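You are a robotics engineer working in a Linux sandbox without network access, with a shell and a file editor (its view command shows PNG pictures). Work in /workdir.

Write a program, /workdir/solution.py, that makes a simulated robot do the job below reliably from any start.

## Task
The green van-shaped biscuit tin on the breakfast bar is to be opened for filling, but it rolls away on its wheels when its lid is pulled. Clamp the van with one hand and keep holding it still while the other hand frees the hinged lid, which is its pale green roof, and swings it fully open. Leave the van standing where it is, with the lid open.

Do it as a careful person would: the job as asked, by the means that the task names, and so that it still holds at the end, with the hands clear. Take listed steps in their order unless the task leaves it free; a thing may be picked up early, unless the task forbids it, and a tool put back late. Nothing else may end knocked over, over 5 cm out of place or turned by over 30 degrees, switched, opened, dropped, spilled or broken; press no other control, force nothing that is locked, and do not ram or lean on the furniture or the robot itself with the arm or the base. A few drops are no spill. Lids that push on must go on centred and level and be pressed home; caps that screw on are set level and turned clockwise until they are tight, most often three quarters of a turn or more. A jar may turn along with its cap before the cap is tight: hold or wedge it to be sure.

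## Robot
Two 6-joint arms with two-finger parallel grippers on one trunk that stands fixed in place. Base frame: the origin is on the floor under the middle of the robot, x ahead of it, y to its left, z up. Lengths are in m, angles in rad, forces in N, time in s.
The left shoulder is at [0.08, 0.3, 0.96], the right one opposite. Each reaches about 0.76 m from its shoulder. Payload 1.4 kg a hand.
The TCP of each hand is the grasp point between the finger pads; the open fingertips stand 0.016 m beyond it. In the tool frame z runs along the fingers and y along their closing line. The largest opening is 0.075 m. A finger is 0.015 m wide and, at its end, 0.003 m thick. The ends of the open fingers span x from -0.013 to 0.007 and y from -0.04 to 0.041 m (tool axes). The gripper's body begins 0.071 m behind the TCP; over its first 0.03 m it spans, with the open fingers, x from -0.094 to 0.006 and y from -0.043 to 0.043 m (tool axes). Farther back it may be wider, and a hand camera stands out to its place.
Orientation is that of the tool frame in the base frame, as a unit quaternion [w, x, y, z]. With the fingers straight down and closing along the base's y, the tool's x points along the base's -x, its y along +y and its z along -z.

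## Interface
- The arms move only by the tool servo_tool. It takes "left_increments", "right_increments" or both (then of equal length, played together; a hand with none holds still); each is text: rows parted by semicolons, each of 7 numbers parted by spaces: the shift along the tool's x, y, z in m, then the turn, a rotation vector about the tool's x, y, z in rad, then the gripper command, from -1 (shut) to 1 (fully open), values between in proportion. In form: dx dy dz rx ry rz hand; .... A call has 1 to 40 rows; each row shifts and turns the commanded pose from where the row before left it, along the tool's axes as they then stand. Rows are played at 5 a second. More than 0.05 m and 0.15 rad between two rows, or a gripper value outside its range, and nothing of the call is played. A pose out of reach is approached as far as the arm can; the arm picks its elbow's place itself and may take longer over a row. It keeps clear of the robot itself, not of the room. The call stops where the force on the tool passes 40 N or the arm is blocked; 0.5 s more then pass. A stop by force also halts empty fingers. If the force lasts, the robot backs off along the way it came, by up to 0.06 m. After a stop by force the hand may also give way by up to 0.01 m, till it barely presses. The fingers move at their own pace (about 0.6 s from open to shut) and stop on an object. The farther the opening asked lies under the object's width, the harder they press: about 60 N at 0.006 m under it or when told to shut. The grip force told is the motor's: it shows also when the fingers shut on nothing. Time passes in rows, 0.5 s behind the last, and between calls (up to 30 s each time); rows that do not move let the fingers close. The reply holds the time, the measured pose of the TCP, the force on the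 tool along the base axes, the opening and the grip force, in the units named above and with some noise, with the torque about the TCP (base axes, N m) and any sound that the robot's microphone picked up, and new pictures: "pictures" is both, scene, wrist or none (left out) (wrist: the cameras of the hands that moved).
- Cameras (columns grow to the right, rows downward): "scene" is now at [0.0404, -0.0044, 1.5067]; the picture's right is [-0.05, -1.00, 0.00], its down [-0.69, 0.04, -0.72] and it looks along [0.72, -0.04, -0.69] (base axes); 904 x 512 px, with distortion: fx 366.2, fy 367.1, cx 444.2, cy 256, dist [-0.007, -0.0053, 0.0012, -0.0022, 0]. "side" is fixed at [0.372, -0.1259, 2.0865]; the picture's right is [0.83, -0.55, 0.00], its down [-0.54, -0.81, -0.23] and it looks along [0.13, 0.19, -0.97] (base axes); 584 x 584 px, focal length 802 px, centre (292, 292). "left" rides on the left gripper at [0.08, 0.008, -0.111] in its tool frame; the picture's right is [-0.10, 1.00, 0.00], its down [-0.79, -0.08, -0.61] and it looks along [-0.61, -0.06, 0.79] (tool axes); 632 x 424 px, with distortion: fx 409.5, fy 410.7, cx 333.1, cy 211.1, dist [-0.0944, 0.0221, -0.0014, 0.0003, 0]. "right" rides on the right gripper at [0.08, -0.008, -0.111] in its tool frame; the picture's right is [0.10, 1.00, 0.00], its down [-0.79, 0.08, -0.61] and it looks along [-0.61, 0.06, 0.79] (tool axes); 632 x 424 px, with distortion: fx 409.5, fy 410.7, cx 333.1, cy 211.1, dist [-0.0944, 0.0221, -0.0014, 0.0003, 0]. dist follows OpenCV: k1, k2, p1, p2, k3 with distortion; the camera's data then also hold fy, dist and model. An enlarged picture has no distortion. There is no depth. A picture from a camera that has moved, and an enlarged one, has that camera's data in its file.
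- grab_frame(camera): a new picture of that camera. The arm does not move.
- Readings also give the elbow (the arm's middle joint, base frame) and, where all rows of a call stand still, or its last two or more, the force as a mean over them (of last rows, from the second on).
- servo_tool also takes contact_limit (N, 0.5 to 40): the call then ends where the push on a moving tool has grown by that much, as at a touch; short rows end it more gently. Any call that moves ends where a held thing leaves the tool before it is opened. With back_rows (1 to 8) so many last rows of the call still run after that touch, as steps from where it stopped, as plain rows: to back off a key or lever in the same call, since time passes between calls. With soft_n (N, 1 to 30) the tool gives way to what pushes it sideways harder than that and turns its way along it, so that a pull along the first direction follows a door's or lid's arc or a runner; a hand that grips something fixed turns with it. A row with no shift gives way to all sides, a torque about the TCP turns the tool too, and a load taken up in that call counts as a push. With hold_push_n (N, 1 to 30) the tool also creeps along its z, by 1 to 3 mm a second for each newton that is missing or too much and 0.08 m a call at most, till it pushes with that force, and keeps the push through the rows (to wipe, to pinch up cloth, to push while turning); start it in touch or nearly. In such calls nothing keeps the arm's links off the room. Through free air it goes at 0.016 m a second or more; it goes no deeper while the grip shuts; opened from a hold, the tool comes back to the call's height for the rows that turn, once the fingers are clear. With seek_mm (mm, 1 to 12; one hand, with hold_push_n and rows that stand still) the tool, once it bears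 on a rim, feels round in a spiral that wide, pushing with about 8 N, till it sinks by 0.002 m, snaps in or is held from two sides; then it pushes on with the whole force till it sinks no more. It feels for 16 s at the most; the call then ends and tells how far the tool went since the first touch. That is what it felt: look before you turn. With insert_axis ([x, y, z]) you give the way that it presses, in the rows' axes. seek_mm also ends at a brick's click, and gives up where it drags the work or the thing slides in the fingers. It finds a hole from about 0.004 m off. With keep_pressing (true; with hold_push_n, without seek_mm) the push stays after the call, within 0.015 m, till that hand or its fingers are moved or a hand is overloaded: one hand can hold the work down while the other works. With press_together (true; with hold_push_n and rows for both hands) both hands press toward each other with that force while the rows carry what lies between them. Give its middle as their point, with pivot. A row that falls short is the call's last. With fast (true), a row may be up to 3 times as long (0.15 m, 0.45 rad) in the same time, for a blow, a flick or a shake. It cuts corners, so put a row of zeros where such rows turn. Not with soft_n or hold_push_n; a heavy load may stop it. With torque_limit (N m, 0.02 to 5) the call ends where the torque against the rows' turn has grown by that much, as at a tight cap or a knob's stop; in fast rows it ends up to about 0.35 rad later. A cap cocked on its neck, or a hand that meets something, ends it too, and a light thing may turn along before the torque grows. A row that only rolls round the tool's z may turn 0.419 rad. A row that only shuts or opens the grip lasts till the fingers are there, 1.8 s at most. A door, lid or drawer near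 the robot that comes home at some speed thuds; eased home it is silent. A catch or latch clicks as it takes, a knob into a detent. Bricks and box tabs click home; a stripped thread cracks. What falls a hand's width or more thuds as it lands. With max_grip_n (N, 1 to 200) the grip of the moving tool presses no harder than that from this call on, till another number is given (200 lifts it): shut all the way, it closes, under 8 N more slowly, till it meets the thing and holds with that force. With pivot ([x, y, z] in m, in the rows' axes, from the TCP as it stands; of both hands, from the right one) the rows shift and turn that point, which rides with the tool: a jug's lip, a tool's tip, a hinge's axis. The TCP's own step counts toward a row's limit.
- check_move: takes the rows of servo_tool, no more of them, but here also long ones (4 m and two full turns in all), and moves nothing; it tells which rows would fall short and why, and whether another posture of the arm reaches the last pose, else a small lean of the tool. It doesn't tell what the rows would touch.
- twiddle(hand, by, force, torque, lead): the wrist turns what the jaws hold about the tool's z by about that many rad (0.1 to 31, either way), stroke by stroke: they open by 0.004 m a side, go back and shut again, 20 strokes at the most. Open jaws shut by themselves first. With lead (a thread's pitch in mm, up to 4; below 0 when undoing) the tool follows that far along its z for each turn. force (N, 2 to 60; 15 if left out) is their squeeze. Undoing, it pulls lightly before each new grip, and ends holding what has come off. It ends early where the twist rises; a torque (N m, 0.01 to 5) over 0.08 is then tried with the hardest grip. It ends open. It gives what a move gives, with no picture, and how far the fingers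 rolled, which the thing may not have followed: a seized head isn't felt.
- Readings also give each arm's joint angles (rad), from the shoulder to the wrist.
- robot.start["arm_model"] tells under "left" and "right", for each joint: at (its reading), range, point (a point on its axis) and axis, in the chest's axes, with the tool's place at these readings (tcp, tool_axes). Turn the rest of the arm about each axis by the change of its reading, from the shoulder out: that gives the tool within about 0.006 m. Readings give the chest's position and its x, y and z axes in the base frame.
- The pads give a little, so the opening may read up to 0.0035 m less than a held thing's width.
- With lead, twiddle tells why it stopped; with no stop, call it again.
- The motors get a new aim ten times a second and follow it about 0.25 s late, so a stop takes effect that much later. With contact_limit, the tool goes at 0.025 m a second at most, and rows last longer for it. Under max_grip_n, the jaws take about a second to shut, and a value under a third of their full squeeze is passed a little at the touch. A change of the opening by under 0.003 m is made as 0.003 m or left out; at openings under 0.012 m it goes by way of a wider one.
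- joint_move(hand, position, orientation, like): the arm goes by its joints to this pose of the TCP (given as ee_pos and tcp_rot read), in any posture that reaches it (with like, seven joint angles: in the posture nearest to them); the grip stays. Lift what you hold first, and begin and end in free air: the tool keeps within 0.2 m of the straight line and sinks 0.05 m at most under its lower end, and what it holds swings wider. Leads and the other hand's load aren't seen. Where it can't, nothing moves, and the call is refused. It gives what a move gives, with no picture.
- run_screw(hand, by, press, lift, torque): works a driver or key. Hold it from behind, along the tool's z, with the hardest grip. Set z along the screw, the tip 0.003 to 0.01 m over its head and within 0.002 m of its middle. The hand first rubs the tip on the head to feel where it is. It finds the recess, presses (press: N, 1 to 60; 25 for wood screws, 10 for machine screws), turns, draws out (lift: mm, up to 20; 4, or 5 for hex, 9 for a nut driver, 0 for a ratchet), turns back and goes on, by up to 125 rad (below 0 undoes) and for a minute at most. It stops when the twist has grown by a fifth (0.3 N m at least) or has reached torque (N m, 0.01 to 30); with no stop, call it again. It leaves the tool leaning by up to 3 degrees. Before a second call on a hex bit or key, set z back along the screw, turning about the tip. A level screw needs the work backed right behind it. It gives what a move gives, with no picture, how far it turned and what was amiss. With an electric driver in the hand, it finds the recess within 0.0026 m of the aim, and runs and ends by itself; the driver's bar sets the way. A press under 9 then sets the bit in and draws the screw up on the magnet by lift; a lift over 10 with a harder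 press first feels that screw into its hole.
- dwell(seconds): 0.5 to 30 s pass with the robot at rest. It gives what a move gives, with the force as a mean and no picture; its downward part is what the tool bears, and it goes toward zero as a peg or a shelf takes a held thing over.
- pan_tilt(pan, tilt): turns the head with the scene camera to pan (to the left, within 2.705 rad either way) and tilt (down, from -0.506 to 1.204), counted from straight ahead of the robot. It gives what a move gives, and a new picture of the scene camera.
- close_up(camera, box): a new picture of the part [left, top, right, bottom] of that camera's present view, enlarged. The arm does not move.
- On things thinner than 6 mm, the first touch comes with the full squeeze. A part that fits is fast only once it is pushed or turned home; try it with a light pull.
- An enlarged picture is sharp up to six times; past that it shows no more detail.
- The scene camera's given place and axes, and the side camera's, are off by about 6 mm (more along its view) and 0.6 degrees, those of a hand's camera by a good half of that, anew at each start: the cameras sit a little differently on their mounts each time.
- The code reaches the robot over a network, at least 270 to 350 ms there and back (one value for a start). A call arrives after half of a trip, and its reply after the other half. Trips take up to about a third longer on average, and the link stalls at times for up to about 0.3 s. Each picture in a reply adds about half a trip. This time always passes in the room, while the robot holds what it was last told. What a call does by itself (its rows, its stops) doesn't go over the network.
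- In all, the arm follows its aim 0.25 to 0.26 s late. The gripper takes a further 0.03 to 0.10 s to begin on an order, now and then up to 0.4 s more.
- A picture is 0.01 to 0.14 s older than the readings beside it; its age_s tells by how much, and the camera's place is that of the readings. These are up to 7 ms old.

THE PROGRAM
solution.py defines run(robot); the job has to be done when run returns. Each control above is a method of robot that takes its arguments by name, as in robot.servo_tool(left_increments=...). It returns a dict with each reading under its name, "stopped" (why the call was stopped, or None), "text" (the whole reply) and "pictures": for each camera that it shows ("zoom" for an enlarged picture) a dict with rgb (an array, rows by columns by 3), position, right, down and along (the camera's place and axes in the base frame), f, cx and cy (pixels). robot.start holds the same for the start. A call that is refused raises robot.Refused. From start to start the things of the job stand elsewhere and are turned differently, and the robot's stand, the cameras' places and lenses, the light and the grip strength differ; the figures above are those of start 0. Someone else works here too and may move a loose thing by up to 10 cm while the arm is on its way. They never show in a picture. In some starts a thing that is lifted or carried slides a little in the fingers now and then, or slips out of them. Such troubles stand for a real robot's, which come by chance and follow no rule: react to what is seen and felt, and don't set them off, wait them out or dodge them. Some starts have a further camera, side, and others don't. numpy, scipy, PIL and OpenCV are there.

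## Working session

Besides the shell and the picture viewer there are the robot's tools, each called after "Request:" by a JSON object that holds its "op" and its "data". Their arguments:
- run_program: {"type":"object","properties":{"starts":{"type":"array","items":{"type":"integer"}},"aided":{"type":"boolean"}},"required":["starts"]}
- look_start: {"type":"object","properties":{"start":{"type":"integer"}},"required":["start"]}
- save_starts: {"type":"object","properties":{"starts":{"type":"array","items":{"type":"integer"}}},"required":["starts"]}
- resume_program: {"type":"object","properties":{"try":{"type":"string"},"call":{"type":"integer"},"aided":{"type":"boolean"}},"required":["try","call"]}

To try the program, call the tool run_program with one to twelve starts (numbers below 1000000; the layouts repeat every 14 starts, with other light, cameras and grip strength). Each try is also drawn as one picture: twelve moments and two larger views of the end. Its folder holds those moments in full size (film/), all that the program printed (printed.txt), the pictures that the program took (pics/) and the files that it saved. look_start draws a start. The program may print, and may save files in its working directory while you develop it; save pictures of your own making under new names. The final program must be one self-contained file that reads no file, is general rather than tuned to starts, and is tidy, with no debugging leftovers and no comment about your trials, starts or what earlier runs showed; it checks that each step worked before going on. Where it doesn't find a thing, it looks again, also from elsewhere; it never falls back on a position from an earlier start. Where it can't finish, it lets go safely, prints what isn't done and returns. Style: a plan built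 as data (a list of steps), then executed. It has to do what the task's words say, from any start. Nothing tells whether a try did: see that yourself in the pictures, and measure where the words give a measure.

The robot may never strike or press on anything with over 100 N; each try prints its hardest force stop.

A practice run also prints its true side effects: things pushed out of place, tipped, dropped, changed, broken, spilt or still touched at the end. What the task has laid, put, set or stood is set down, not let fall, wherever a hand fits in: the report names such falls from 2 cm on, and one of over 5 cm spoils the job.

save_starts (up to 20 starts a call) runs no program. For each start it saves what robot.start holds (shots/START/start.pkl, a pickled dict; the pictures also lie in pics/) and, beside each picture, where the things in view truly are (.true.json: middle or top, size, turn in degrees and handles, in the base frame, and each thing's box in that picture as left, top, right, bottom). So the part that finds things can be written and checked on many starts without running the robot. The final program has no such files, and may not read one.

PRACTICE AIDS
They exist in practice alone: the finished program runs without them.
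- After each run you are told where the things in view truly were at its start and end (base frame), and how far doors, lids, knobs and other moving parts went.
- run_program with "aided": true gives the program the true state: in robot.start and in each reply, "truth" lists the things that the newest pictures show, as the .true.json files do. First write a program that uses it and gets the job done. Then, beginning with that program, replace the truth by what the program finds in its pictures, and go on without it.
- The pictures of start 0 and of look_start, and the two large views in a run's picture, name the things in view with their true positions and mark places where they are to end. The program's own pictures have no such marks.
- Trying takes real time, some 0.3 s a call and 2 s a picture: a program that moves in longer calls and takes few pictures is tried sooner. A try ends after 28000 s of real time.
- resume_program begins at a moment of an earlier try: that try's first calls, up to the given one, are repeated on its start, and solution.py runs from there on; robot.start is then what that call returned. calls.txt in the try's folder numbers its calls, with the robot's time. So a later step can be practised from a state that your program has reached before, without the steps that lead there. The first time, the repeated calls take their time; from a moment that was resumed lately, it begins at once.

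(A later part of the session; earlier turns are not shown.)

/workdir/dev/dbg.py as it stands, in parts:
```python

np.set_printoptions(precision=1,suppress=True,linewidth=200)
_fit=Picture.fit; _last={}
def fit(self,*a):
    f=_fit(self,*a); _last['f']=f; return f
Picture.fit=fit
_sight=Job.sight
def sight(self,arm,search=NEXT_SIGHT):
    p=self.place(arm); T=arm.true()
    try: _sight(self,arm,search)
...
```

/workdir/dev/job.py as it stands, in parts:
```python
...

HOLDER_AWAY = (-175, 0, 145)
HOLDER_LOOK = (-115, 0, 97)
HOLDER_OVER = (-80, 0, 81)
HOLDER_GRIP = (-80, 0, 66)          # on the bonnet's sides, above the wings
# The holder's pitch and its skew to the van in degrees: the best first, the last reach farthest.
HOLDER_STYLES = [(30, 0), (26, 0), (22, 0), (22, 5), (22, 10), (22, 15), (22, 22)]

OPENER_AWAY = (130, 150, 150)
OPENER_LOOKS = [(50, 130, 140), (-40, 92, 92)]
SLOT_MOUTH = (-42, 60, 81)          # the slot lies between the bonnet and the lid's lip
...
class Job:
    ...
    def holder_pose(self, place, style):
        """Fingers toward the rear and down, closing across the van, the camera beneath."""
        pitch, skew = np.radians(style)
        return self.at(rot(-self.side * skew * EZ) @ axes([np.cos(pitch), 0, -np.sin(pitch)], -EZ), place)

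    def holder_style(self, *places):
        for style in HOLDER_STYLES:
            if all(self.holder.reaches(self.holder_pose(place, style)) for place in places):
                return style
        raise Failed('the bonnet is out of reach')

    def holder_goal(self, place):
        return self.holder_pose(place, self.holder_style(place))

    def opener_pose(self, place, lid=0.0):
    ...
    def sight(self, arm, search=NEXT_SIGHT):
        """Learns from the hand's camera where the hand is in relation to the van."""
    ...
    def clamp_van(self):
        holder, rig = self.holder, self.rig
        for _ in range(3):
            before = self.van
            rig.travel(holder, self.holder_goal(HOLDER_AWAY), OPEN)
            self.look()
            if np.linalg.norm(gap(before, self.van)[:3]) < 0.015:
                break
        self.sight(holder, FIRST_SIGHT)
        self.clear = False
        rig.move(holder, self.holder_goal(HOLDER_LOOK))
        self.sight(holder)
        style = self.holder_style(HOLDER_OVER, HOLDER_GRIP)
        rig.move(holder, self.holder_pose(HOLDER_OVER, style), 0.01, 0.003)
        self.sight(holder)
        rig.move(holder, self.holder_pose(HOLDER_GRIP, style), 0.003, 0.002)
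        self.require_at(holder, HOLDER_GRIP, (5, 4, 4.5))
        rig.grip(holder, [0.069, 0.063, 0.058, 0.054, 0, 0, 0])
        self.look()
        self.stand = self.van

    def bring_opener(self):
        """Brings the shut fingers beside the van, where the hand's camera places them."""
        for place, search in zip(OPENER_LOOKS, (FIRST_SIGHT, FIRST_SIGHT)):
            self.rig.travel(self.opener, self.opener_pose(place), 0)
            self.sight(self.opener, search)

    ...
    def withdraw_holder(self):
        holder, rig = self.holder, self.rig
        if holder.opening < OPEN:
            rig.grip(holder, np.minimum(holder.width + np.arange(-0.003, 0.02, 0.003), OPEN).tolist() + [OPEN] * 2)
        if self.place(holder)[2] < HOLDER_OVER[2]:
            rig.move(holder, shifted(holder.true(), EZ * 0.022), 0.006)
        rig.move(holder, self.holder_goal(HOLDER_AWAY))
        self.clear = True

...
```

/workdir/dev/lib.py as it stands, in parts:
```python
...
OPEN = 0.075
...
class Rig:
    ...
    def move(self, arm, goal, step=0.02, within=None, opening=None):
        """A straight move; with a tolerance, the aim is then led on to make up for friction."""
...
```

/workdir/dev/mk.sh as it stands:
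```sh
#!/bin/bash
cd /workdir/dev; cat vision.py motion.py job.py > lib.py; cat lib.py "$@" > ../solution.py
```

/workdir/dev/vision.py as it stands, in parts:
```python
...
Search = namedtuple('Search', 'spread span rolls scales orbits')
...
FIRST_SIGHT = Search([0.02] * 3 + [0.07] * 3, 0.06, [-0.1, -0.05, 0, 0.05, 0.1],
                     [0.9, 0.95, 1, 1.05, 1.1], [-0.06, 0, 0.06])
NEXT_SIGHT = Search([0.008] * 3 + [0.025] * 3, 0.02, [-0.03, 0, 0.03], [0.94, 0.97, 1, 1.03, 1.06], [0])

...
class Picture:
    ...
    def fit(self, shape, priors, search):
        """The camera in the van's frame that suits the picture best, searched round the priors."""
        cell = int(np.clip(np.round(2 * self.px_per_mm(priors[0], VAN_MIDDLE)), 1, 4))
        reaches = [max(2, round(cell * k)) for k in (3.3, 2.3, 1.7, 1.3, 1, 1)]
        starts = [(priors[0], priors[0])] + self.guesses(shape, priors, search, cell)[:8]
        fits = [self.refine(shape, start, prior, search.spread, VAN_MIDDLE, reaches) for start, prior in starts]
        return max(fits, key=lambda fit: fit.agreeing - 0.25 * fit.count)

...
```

View /workdir/pics/m.png

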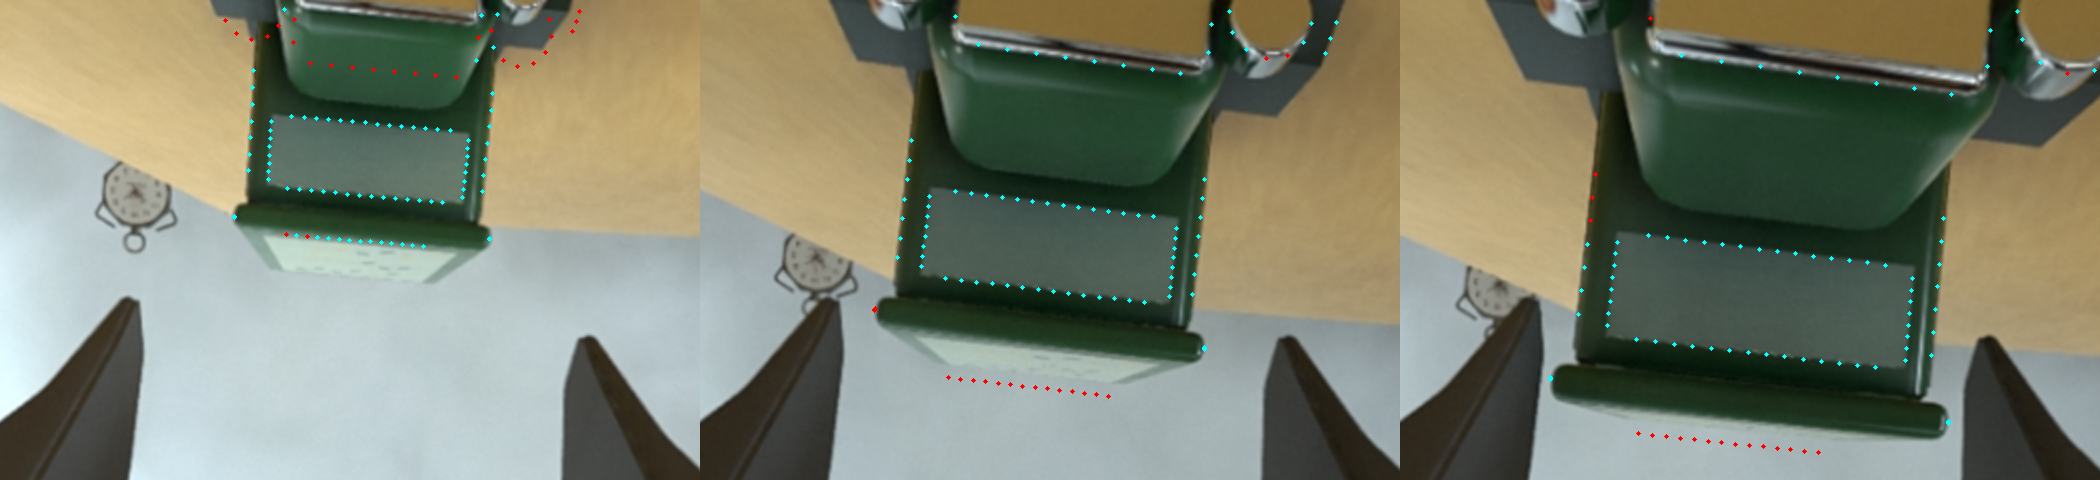

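```bash
cd /workdir/dev; python3 - <<'E'
import re
v=open('vision.py').read()
v=v.replace("return max(fits, key=lambda fit: fit.agreeing - 0.25 * fit.count)","return max(fits, key=lambda fit: fit.agreeing - 0.5 * fit.count)")
v=v.replace("""NEXT_SIGHT = Search(""","""SECOND_SIGHT = Search([0.012] * 3 + [0.035] * 3, 0.035, [-0.05, 0, 0.05], [0.93, 0.965, 1, 1.035, 1.07],
                      [-0.035, 0, 0.035])
NEXT_SIGHT = Search(""")
open('vision.py','w').write(v)
j=open('job.py').read()
j=j.replace("""HOLDER_AWAY = (-175, 0, 145)
HOLDER_LOOK = (-115, 0, 97)
""","""HOLDER_AWAY = (-150, 60, 150)
HOLDER_LOOK = (-140, 0, 90)
""")
j=j.replace("""(22, 15), (22, 22)]
""","""(22, 15), (22, 22)]
# The same for the look from above, in which front, flank and roof show together.
AWAY_STYLES = [(55, 25), (52, 35), (50, 45)]
""")
j=j.replace("""    def holder_style(self, *places):
        for style in HOLDER_STYLES:
""","""    def holder_style(self, *places, styles=HOLDER_STYLES):
        for style in styles:
""")
j=j.replace("""    def holder_goal(self, place):
        return self.holder_pose(place, self.holder_style(place))
""","""    def holder_goal(self, place, styles=HOLDER_STYLES):
        return self.holder_pose(place, self.holder_style(place, styles=styles))
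""")
j=j.replace("self.holder_goal(HOLDER_AWAY)","self.holder_goal(HOLDER_AWAY, AWAY_STYLES)")
j=j.replace("""        rig.move(holder, self.holder_goal(HOLDER_LOOK))
        self.sight(holder)
""","""        rig.move(holder, self.holder_goal(HOLDER_LOOK))
        self.sight(holder, SECOND_SIGHT)
""")
j=j.replace("(FIRST_SIGHT, FIRST_SIGHT)","(FIRST_SIGHT, SECOND_SIGHT)")
j=j.replace("np.minimum(holder.width + np.arange(-0.003, 0.02, 0.003), OPEN).tolist()","np.clip(holder.width + np.arange(-0.003, 0.02, 0.003), 0, OPEN).tolist()")
open('job.py','w').write(j)
E
./mk.sh dbg.py; cat r4.py
```

```text
from lib import *
import pickle,types
np.set_printoptions(precision=2,suppress=True,linewidth=200)
CEN={0:(.571,.016),1:(.549,-.048),2:(.571,-.044),3:(.504,.002),4:(.621,.017),5:(.482,-.048),6:(.621,-.02),7:(.631,.002),8:(.571,-.032),9:(.571,-.049),10:(.553,.002),11:(.547,.002),12:(.621,-.073),13:(.578,.002)}
for mirror in (1,-1):
  for s,c in CEN.items():
    d=pickle.load(open(f'../shots/{s}/start.pkl','rb')); j=Job(types.SimpleNamespace(start=d))
    j.van=pose(rot(EZ*np.radians(75*mirror)),[c[0],c[1]*mirror,.92]); j.look=lambda:None; j.find_van()
    L=j.opener
    P=[j.opener_pose(p) for p in OPENER_LOOKS+[SLOT_INSIDE,OPENER_AWAY]]+[j.opener_pose(p,a) for p in (UNDER_LID,BESIDE_LID) for a in (.2,1,1.75,2.05)]
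    mg=[]
    for p in P:
        q,m=L.solve(p); mg.append(np.minimum(q-L.limits[:,0],L.limits[:,1]-q).min() if m<5e-4 else -1)
    print(s,[j.holder_style(*p) for p in ([HOLDER_AWAY],[HOLDER_LOOK],[HOLDER_OVER,HOLDER_GRIP])],np.array(mg))
```

```bash
cd /workdir/dev; sed -i 's/print(s,\[j.holder_style(\*p) for p in (\[HOLDER_AWAY\],\[HOLDER_LOOK\],\[HOLDER_OVER,HOLDER_GRIP\])\],np.array(mg))/print(s,[int(j.holder.reaches(j.holder_pose(HOLDER_AWAY,st))) for st in AWAY_STYLES+[(55,55),(50,60)]],[j.holder_style(*p) for p in ([HOLDER_LOOK],[HOLDER_OVER,HOLDER_GRIP])],j.holder.solve(j.holder_pose(HOLDER_AWAY,AWAY_STYLES[0]))[0],j.holder.solve(j.holder_pose(HOLDER_GRIP,(30,0)))[0])/' r4.py; python3 r4.py | head -14
```

```text
0 [1, 1, 1, 1, 1] [(30, 0), (30, 0)] [ 0.36  0.43  1.    1.17  1.29 -0.43] [ 0.26  0.62  1.23  0.58  0.72 -0.72]
1 [1, 1, 1, 1, 1] [(30, 0), (30, 0)] [ 0.21  0.26  1.23  1.15  1.21 -0.56] [ 0.13  0.51  1.39  0.66  0.64 -0.88]
2 [1, 1, 1, 1, 1] [(30, 0), (30, 0)] [ 0.21  0.36  1.09  1.19  1.21 -0.57] [ 0.13  0.6   1.24  0.71  0.64 -0.88]
3 [1, 1, 1, 1, 1] [(30, 0), (30, 0)] [ 0.39  0.13  1.39  1.07  1.3  -0.41] [ 0.27  0.34  1.65  0.43  0.73 -0.71]
4 [0, 1, 1, 1, 1] [(30, 0), (30, 0)] [ 0.32  0.8   0.38  1.43  1.27 -0.47] [ 0.23  0.9   0.75  0.8   0.71 -0.75]
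5 [1, 1, 1, 1, 1] [(30, 0), (30, 0)] [ 0.26 -0.01  1.53  1.1   1.24 -0.52] [ 0.15  0.24  1.76  0.53  0.66 -0.85]
6 [1, 1, 1, 1, 1] [(30, 0), (30, 0)] [ 0.24  0.68  0.58  1.36  1.23 -0.54] [ 0.17  0.88  0.78  0.86  0.66 -0.83]
7 [0, 1, 1, 1, 1] [(30, 0), (26, 0)] [ 0.28  0.87  0.24  1.5   1.25 -0.5 ] [ 0.2   0.98  0.61  0.9   0.69 -0.78]
8 [1, 1, 1, 1, 1] [(30, 0), (30, 0)] [ 0.24  0.37  1.08  1.18  1.23 -0.54] [ 0.16  0.6   1.25  0.68  0.66 -0.84]
9 [1, 1, 1, 1, 1] [(30, 0), (30, 0)] [ 0.2   0.36  1.09  1.19  1.21 -0.58] [ 0.12  0.6   1.24  0.72  0.64 -0.89]
10 [1, 1, 1, 1, 1] [(30, 0), (30, 0)] [ 0.34  0.32  1.15  1.13  1.28 -0.45] [ 0.24  0.54  1.36  0.55  0.71 -0.74]
11 [1, 1, 1, 1, 1] [(30, 0), (30, 0)] [ 0.35  0.3   1.18  1.12  1.28 -0.44] [ 0.24  0.51  1.4   0.53  0.71 -0.74]
12 [1, 1, 1, 1, 1] [(26, 0), (30, 0)] [ 0.12  0.63  0.66  1.37  1.17 -0.65] [ 0.06  0.9   0.73  1.01  0.61 -0.98]
13 [1, 1, 1, 1, 1] [(30, 0), (30, 0)] [ 0.32  0.44  0.98  1.18  1.27 -0.47] [ 0.23  0.65  1.19  0.63  0.7  -0.76]
```

```bash
cd /workdir/dev; sed -i 's/AWAY_STYLES = .*/AWAY_STYLES = [(55, 30), (52, 40), (50, 50)]/' job.py; ./mk.sh dbg.py
```

```text
(no output)
```

Request:
{"op": "run_program", "data": {"starts": [0,5,12,3], "aided": true}}

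```text
start 0: the program ran to its end; ended at 95 s after 55 calls; force stops 0; side effects: none; picture: runs/014_start0/film.png
truly, at the start (base frame, m): van-shaped biscuit tin middle [0.571, 0.016, 0.977], turned 75.0 degrees; biscuit tin lid middle [0.579, 0.049, 1.021], turned to -0.0 degrees (shut 0.0, open 110.0); ballpoint pen middle [0.399, -0.482, 0.924], turned -130.0 degrees; rear van wheels middle [0.587, 0.078, 0.941], turned to 0.0 degrees (shut 0.0, open 360.0); front van wheels middle [0.552, -0.052, 0.941], turned to 0.0 degrees (shut 0.0, open 360.0)
truly, at the end (base frame, m): van-shaped biscuit tin middle [0.571, 0.018, 0.977], turned 75.0 degrees; biscuit tin lid middle [0.605, 0.141, 1.081], turned to 110.0 degrees (shut 0.0, open 110.0); front van wheels middle [0.552, -0.05, 0.941], turned to 4.1 degrees (shut 0.0, open 360.0); rear van wheels middle [0.588, 0.08, 0.941], turned to 5.4 degrees (shut 0.0, open 360.0); ballpoint pen middle [0.399, -0.482, 0.924], turned -130.0 degrees
truly, parts that move: biscuit tin lid turns from 0 (shut) to 110 (open) degrees: -0 at the start, -0 to 110 on the way, 110 at the end; rear van wheels turns from 0 (shut) to 360 (open) degrees: 0 at the start, 0 to 5.4 on the way, 5.4 at the end; front van wheels turns from 0 (shut) to 360 (open) degrees: 0 at the start, 0 to 4.1 on the way, 4.1 at the end
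  inspect scene True 169 194 (array([570.6,  18.5, 928.1]), 75.2) lid 0.0 [0.571, 0.016]75.0 lid -0.0 t None
  inspect scene True 167 194 (array([570.7,  18.5, 928.1]), 75.2) lid 0.0 [0.571, 0.016]75.0 lid -0.0 t None
  sight right 257 333 at [-150.8   60.6  159.6] corr [-1.   0.6  6.7] [-0.2  3.4 -0.3] [0.571, 0.016]75.0 lid -0.0
  sight right 152 167 at [-136.2    2.8   94.4] corr [3.7 0.3 2.3] [0.5 2.3 0.6] [0.571, 0.016]75.0 lid -0.0
  sight right 123 155 at [-82.8   2.   80.3] corr [-2.7  1.2 -1.3] [ 0.4 -0.   0.1] [0.571, 0.016]75.0 lid -0.0
  at right (-80, 0, 66) miss [ 0.5  1.1 -0.9] lead [ 0.8 -0.9 -1.2] pitch 30.3
  inspect scene True 169 194 (array([570.3,  19.9, 928.1]), 74.7) lid 0.0 [0.57, 0.017]75.0 lid -0.0 t None
  sight left 233 244 at [ 53.8 138.7 155. ] corr [3.1 8.3 9.8] [0.3 0.  2.2] [0.57, 0.017]75.0 lid -0.0
  sight left 88 88 at [-37.1  98.3  88.7] corr [ 0.2  3.9 -2.1] [-2.1  0.3 -0.5] [0.57, 0.017]75.0 lid -0.0
  sight left 84 85 at [-44.8  60.2  83. ] corr [-3.9 -0.6  1.7] [ 1.1 -0.2  0.2] [0.57, 0.018]75.0 lid -0.0
  at left (-42, 60, 81) miss [-0.5 -0.5 -0.4] lead [ 0.6 -0.5 -4.5] pitch -0.0
  sight left 83 87 at [-41.3  34.7  79.6] corr [-0.6 -0.5 -0.5] [ 0.4  0.2 -0. ] [0.57, 0.018]75.0 lid -0.0
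  sight left 80 86 at [-37.9  32.8  79.4] corr [-0.4 -0.3 -0.4] [ 0.1 -0.2  0.1] [0.57, 0.018]75.0 lid -0.0
  at left (-36.5, 33, 81) miss [-1.4 -0.2 -1.6] lead [ 0.6 -0.5 -4.5] pitch 0.2
  inspect scene True 143 194 (array([570.1,  20.1, 928.5]), 74.7) lid 8.5 [0.57, 0.018]75.0 lid 8.5 t None
  at left (-37, 32, 108) miss [ 0.1 -0.8 -3.2] lead [ 1.3 -1.4  7.6] pitch 0.2
  inspect scene True 169 197 (array([569.4,  20.3, 929.5]), 74.6) lid 110.5 [0.571, 0.018]75.0 lid 110.0 t None
  inspect scene True 170 217 (array([569.4,  20.3, 929.5]), 74.6) lid 110.5 [0.571, 0.018]75.0 lid 110.0 t None
The lid is open and the hands are clear.

start 5: the program ran to its end; ended at 93 s after 52 calls; force stops 0; side effects: none; picture: runs/014_start5/film.png
truly, at the start (base frame, m): van-shaped biscuit tin middle [0.482, -0.048, 0.977], turned 75.0 degrees; biscuit tin lid middle [0.49, -0.015, 1.021], turned to -0.0 degrees (shut 0.0, open 110.0); front van wheels middle [0.463, -0.116, 0.941], turned to -0.0 degrees (shut 0.0, open 360.0); rear van wheels middle [0.498, 0.014, 0.941], turned to -0.0 degrees (shut 0.0, open 360.0); left bar cupboard left door middle [0.445, 0.267, 0.491], turned to 0.0 degrees (shut 0.0, open 90.0)
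truly, at the end (base frame, m): van-shaped biscuit tin middle [0.482, -0.047, 0.977], turned 75.0 degrees; biscuit tin lid middle [0.515, 0.077, 1.081], turned to 110.0 degrees (shut 0.0, open 110.0); front van wheels middle [0.464, -0.114, 0.941], turned to 3.2 degrees (shut 0.0, open 360.0); rear van wheels middle [0.498, 0.015, 0.941], turned to 3.6 degrees (shut 0.0, open 360.0); ballpoint pen middle [0.499, -0.582, 0.924], turned -130.0 degrees
truly, parts that move: biscuit tin lid turns from 0 (shut) to 110 (open) degrees: -0 at the start, -0 to 110 on the way, 110 at the end; front van wheels turns from 0 (shut) to 360 (open) degrees: -0 at the start, -0 to 3.2 on the way, 3.2 at the end; rear van wheels turns from 0 (shut) to 360 (open) degrees: -0 at the start, -0 to 3.6 on the way, 3.6 at the end; left bar cupboard left door turns from 0 (shut) to 90 (open) degrees: 0 at the start, 0 to 0 on the way, 0 at the end
  inspect scene True 168 190 (array([484.5, -49.1, 913.8]), 75.2) lid 0.0 [0.482, -0.048]75.0 lid -0.0 t None
  inspect scene True 167 190 (array([484.5, -49.2, 913.8]), 75.2) lid 0.0 [0.482, -0.048]75.0 lid -0.0 t None
  sight right 249 328 at [-157.3   61.   146.8] corr [-3.2 -2.  -2.9] [-0.2  0.7 -0.8] [0.482, -0.048]75.0 lid -0.0
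  sight right 144 167 at [-137.5    3.6   91.3] corr [2.6 0.4 2.4] [0.3 2.5 0.3] [0.482, -0.048]75.0 lid -0.0
  sight right 120 157 at [-82.7   1.4  80.4] corr [-1.8  1.7 -1.2] [ 0.2 -0.   0.1] [0.482, -0.048]75.0 lid -0.0
  at right (-80, 0, 66) miss [ 0.4 -0.3  1.9] lead [ 1.1  0.1 -2.8] pitch 29.7
  inspect scene True 167 185 (array([485. , -49.1, 913.9]), 75.5) lid 0.0 [0.482, -0.048]75.0 lid -0.0 t None
  sight left 172 181 at [ 55.1 120.8 124.9] corr [  5.9  -8.4 -18.9] [1.7 2.9 0.9] [0.482, -0.048]75.0 lid -0.0
  sight left 83 85 at [-39.4  92.7  91.6] corr [-0.3  1.2  0.1] [-0.8  0.2  0.1] [0.482, -0.048]75.0 lid -0.0
  sight left 84 85 at [-44.3  61.2  81.4] corr [-2.2  0.4 -0.2] [ 0.6 -0.2 -0.1] [0.482, -0.048]75.0 lid -0.0
  at left (-42, 60, 81) miss [-0.5 -0.1 -0.1] lead [ 0.1 -1.2 -4.1] pitch -0.1
  sight left 84 87 at [-41.7  34.5  81.3] corr [-0.6  0.3  0.2] [0.  0.1 0.1] [0.482, -0.048]75.0 lid -0.0
  sight left 81 81 at [-37.6  32.4  76.9] corr [-0.2 -0.4 -1.3] [-0.  -0.1 -0.1] [0.482, -0.047]75.0 lid -0.0
  at left (-36.5, 33, 81) miss [-1.1 -0.6 -4.1] lead [ 2.5 -0.1  2.9] pitch 0.3
  inspect scene True 152 185 (array([485.4, -48.3, 913.6]), 75.6) lid 7.5 [0.482, -0.047]75.0 lid 7.5 t None
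  at left (-37, 32, 108) miss [ 0.5  0.8 -2.4] lead [ 3.1 -0.5  7. ] pitch 0.3
  inspect scene True 167 190 (array([484.5, -47.8, 914.5]), 75.7) lid 111.0 [0.482, -0.047]75.0 lid 110.0 t None
  inspect scene True 171 216 (array([484.3, -47.8, 914.5]), 75.5) lid 111.0 [0.482, -0.047]75.0 lid 110.0 t None
The lid is open and the hands are clear.

start 12: the program ran to its end; ended at 104 s after 58 calls; force stops 0; side effects: none; picture: runs/014_start12/film.png
truly, at the start (base frame, m): van-shaped biscuit tin middle [0.621, -0.073, 0.977], turned 75.0 degrees; biscuit tin lid middle [0.629, -0.04, 1.021], turned to -0.0 degrees (shut 0.0, open 110.0); ballpoint pen middle [0.449, -0.482, 0.924], turned -130.0 degrees; front van wheels middle [0.602, -0.141, 0.941], turned to -0.0 degrees (shut 0.0, open 360.0); left bar cupboard left door middle [0.395, 0.367, 0.491], turned to 0.0 degrees (shut 0.0, open 90.0); rear van wheels middle [0.637, -0.011, 0.941], turned to -0.0 degrees (shut 0.0, open 360.0); right bar cupboard left door middle [0.395, -0.405, 0.491], turned to 0.0 degrees (shut 0.0, open 90.0)
truly, at the end (base frame, m): van-shaped biscuit tin middle [0.62, -0.072, 0.977], turned 75.0 degrees; biscuit tin lid middle [0.653, 0.051, 1.081], turned to 109.6 degrees (shut 0.0, open 110.0); front van wheels middle [0.602, -0.14, 0.941], turned to -0.7 degrees (shut 0.0, open 360.0); rear van wheels middle [0.636, -0.01, 0.941], turned to 2.7 degrees (shut 0.0, open 360.0); ballpoint pen middle [0.449, -0.482, 0.924], turned -130.0 degrees
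truly, parts that move: biscuit tin lid turns from 0 (shut) to 110 (open) degrees: -0 at the start, -0 to 110 on the way, 109.6 at the end; front van wheels turns from 0 (shut) to 360 (open) degrees: -0 at the start, -0.7 to -0 on the way, -0.7 at the end; left bar cupboard left door turns from 0 (shut) to 90 (open) degrees: 0 at the start, 0 to 0 on the way, 0 at the end; rear van wheels turns from 0 (shut) to 360 (open) degrees: -0 at the start, -1.9 to 2.7 on the way, 2.7 at the end; right bar cupboard left door turns from 0 (shut) to 90 (open) degrees: 0 at the start, 0 to 0 on the way, 0 at the end
  inspect scene True 172 188 (array([621.8, -71.2, 915.3]), 74.6) lid 0.0 [0.621, -0.073]75.0 lid -0.0 t None
  inspect scene True 172 188 (array([621.8, -71.1, 915.3]), 74.6) lid 0.0 [0.621, -0.073]75.0 lid -0.0 t None
  sight right 267 350 at [-148.5   63.7  145.2] corr [ 0.6  2.  -9.6] [ 1.9  3.1 -0.8] [0.621, -0.073]75.0 lid -0.0
  sight right 147 168 at [-139.1    0.3   97.9] corr [ 1.3 -0.8  4. ] [0.1 2.3 0.1] [0.621, -0.073]75.0 lid -0.0
  sight right 125 163 at [-83.8   0.1  77.1] corr [-3.3  0.3 -3.4] [ 0.2  0.1 -0.2] [0.621, -0.073]75.0 lid -0.0
  at right (-80, 0, 66) miss [0.8 0.3 1.3] lead [1.6 1.  6.5] pitch 30.0
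  inspect scene True 167 188 (array([621.4, -71.7, 915.6]), 74.6) lid 0.0 [0.62, -0.074]75.0 lid -0.0 t None
  sight left 180 195 at [ 53.4 134.1 142.4] corr [ 3.3  4.6 -2.6] [-0.1 -0.3 -0.4] [0.62, -0.073]75.0 lid -0.0
  sight left 81 81 at [-37.1  92.1  94.4] corr [-0.4 -0.7 -1. ] [ 0.1 -0.1  0.1] [0.62, -0.073]75.0 lid -0.0
  sight left 79 80 at [-45.7  64.   81.7] corr [-2.6  3.  -1. ] [-1.1  0.2 -0.2] [0.62, -0.073]75.0 lid -0.0
  at left (-42, 60, 81) miss [-0.3 -1.  -3.4] lead [ 0.4 -2.   4.9] pitch 0.4
  sight left 78 83 at [-43.2  31.5  82.7] corr [-1.  -1.6 -0.4] [ 0.9 -0.2  0.1] [0.62, -0.073]75.0 lid -0.0
  sight left 77 80 at [-37.6  32.6  79.2] corr [-0.7  0.5 -0.6] [-0.6 -0.1 -0.2] [0.62, -0.073]75.0 lid -0.0
  at left (-36.5, 33, 81) miss [-1.1 -0.4 -1.8] lead [ 3.3 -0.1  8.8] pitch -0.5
  inspect scene True 147 188 (array([621.4, -70.6, 915.5]), 74.7) lid 7.0 [0.62, -0.073]75.0 lid 6.8 t None
  at left (-37, 32, 108) miss [ 0.7 -0.  -2.8] lead [ 2.9  0.2 11.9] pitch 0.2
  inspect scene True 167 189 (array([619.2, -69.9, 917.8]), 74.6) lid 110.5 [0.62, -0.072]75.0 lid 110.0 t None
  inspect scene True 175 214 (array([619.4, -70. , 917.3]), 74.7) lid 110.0 [0.62, -0.072]75.0 lid 109.6 t None
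The lid is open and the hands are clear.

start 3: the program ran to its end; ended at 91 s after 50 calls; force stops 0; side effects: none; picture: runs/014_start3/film.png
truly, at the start (base frame, m): van-shaped biscuit tin middle [0.504, 0.002, 0.977], turned 75.0 degrees; biscuit tin lid middle [0.512, 0.035, 1.021], turned to -0.0 degrees (shut 0.0, open 110.0); front van wheels middle [0.485, -0.066, 0.941], turned to -0.0 degrees (shut 0.0, open 360.0); rear van wheels middle [0.52, 0.064, 0.941], turned to -0.0 degrees (shut 0.0, open 360.0); left bar cupboard left door middle [0.395, 0.317, 0.491], turned to 0.0 degrees (shut 0.0, open 90.0); left bar cupboard right door middle [0.395, -0.069, 0.491], turned to 0.0 degrees (shut 0.0, open 90.0)
truly, at the end (base frame, m): van-shaped biscuit tin middle [0.504, 0.003, 0.977], turned 75.0 degrees; biscuit tin lid middle [0.537, 0.127, 1.081], turned to 110.0 degrees (shut 0.0, open 110.0); front van wheels middle [0.486, -0.065, 0.941], turned to 3.0 degrees (shut 0.0, open 360.0); rear van wheels middle [0.52, 0.065, 0.941], turned to 3.4 degrees (shut 0.0, open 360.0); ballpoint pen middle [0.449, -0.532, 0.924], turned -130.0 degrees
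truly, parts that move: biscuit tin lid turns from 0 (shut) to 110 (open) degrees: -0 at the start, -0 to 110 on the way, 110 at the end; front van wheels turns from 0 (shut) to 360 (open) degrees: -0 at the start, -0 to 3 on the way, 3 at the end; rear van wheels turns from 0 (shut) to 360 (open) degrees: -0 at the start, -0 to 3.4 on the way, 3.4 at the end; left bar cupboard left door turns from 0 (shut) to 90 (open) degrees: 0 at the start, 0 to 0 on the way, 0 at the end; left bar cupboard right door turns from 0 (shut) to 90 (open) degrees: 0 at the start, 0 to 0 on the way, 0 at the end
  inspect scene True 170 190 (array([517.7,  -8. , 924.5]), 74.8) lid 0.0 [0.504, 0.002]75.0 lid -0.0 t None
  inspect scene True 170 190 (array([517.7,  -8. , 924.6]), 74.8) lid 0.0 [0.504, 0.002]75.0 lid -0.0 t None
  sight right 208 280 at [-158.9   49.8  159.4] corr [ -5.4 -13.4  11.7] [-2.  -1.5  1.5] [0.504, 0.002]75.0 lid -0.0
  sight right 144 167 at [-138.     2.3   98.2] corr [1.9 1.2 2.5] [ 0.3  2.3 -0.1] [0.504, 0.002]75.0 lid -0.0
  sight right 120 163 at [-82.4  -0.2  81.8] corr [-2.3 -0.1 -1.5] [ 0.   0.1 -0.2] [0.504, 0.002]75.0 lid -0.0
  at right (-80, 0, 66) miss [ 0.5 -0.2  0.2] lead [ 0.1  0.7 -6.1] pitch 29.9
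  inspect scene True 167 190 (array([518.1,  -7.9, 924.5]), 75.1) lid 0.0 [0.504, 0.002]75.0 lid -0.0 t None
  sight left 217 224 at [ 45.8 108.5 144.5] corr [ -3.3 -19.6   0.3] [ 0.9 -1.1 -1.6] [0.504, 0.002]75.0 lid -0.0
  sight left 83 87 at [-37.2  92.7  89.5] corr [ 1.2  1.4 -1.5] [-2.   0.2 -0.4] [0.504, 0.002]75.0 lid -0.0
  sight left 82 85 at [-42.8  60.7  83.1] corr [-2.3 -0.9  0.5] [ 1.8 -0.1  0.4] [0.504, 0.002]75.0 lid -0.0
  at left (-42, 60, 81) miss [-0.  -1.1  0.9] lead [ 0.4  0.3 -3.1] pitch -0.1
  sight left 83 86 at [-41.   35.4  80.4] corr [-0.1  0.2 -0. ] [-0.1  0.1 -0. ] [0.504, 0.002]75.0 lid -0.0
  sight left 81 83 at [-37.7  32.5  79.7] corr [-0.3 -0.  -0.5] [ 0.1 -0.  -0. ] [0.504, 0.002]75.0 lid -0.0
  at left (-36.5, 33, 81) miss [-1.2 -0.5 -1.3] lead [ 0.4  0.3 -3.1] pitch -0.2
  inspect scene True 151 190 (array([518.4,  -7.3, 924.3]), 75.2) lid 9.0 [0.504, 0.003]75.0 lid 9.1 t None
  at left (-37, 32, 108) miss [-0.6 -0.4 -1.1] lead [ 0.9 -0.5  6.8] pitch 0.2
  inspect scene True 168 194 (array([517.8,  -6.8, 924.9]), 75.2) lid 111.0 [0.504, 0.003]75.0 lid 110.0 t None
  inspect scene True 185 216 (array([517. ,  -6.8, 926.1]), 75.1) lid 110.5 [0.504, 0.003]75.0 lid 110.0 t None
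The lid is open and the hands are clear.
```

```bash
cd /workdir/dev; python3 - <<'E'
d=open('dbg.py').read()
d=d.replace("np.set_printoptions(precision=1,suppress=True,linewidth=200)\n","""np.set_printoptions(precision=1,suppress=True,linewidth=200)
import builtins
def log(*a):
    with open('log.txt','a') as f: builtins.print(*a,file=f)
def print(*a):
    log(*a)
    if not str(a[0]).startswith('  '): builtins.print(*a)
""")
open('dbg.py','w').write(d)
E
./mk.sh dbg.py
```

```text
(no output)
```

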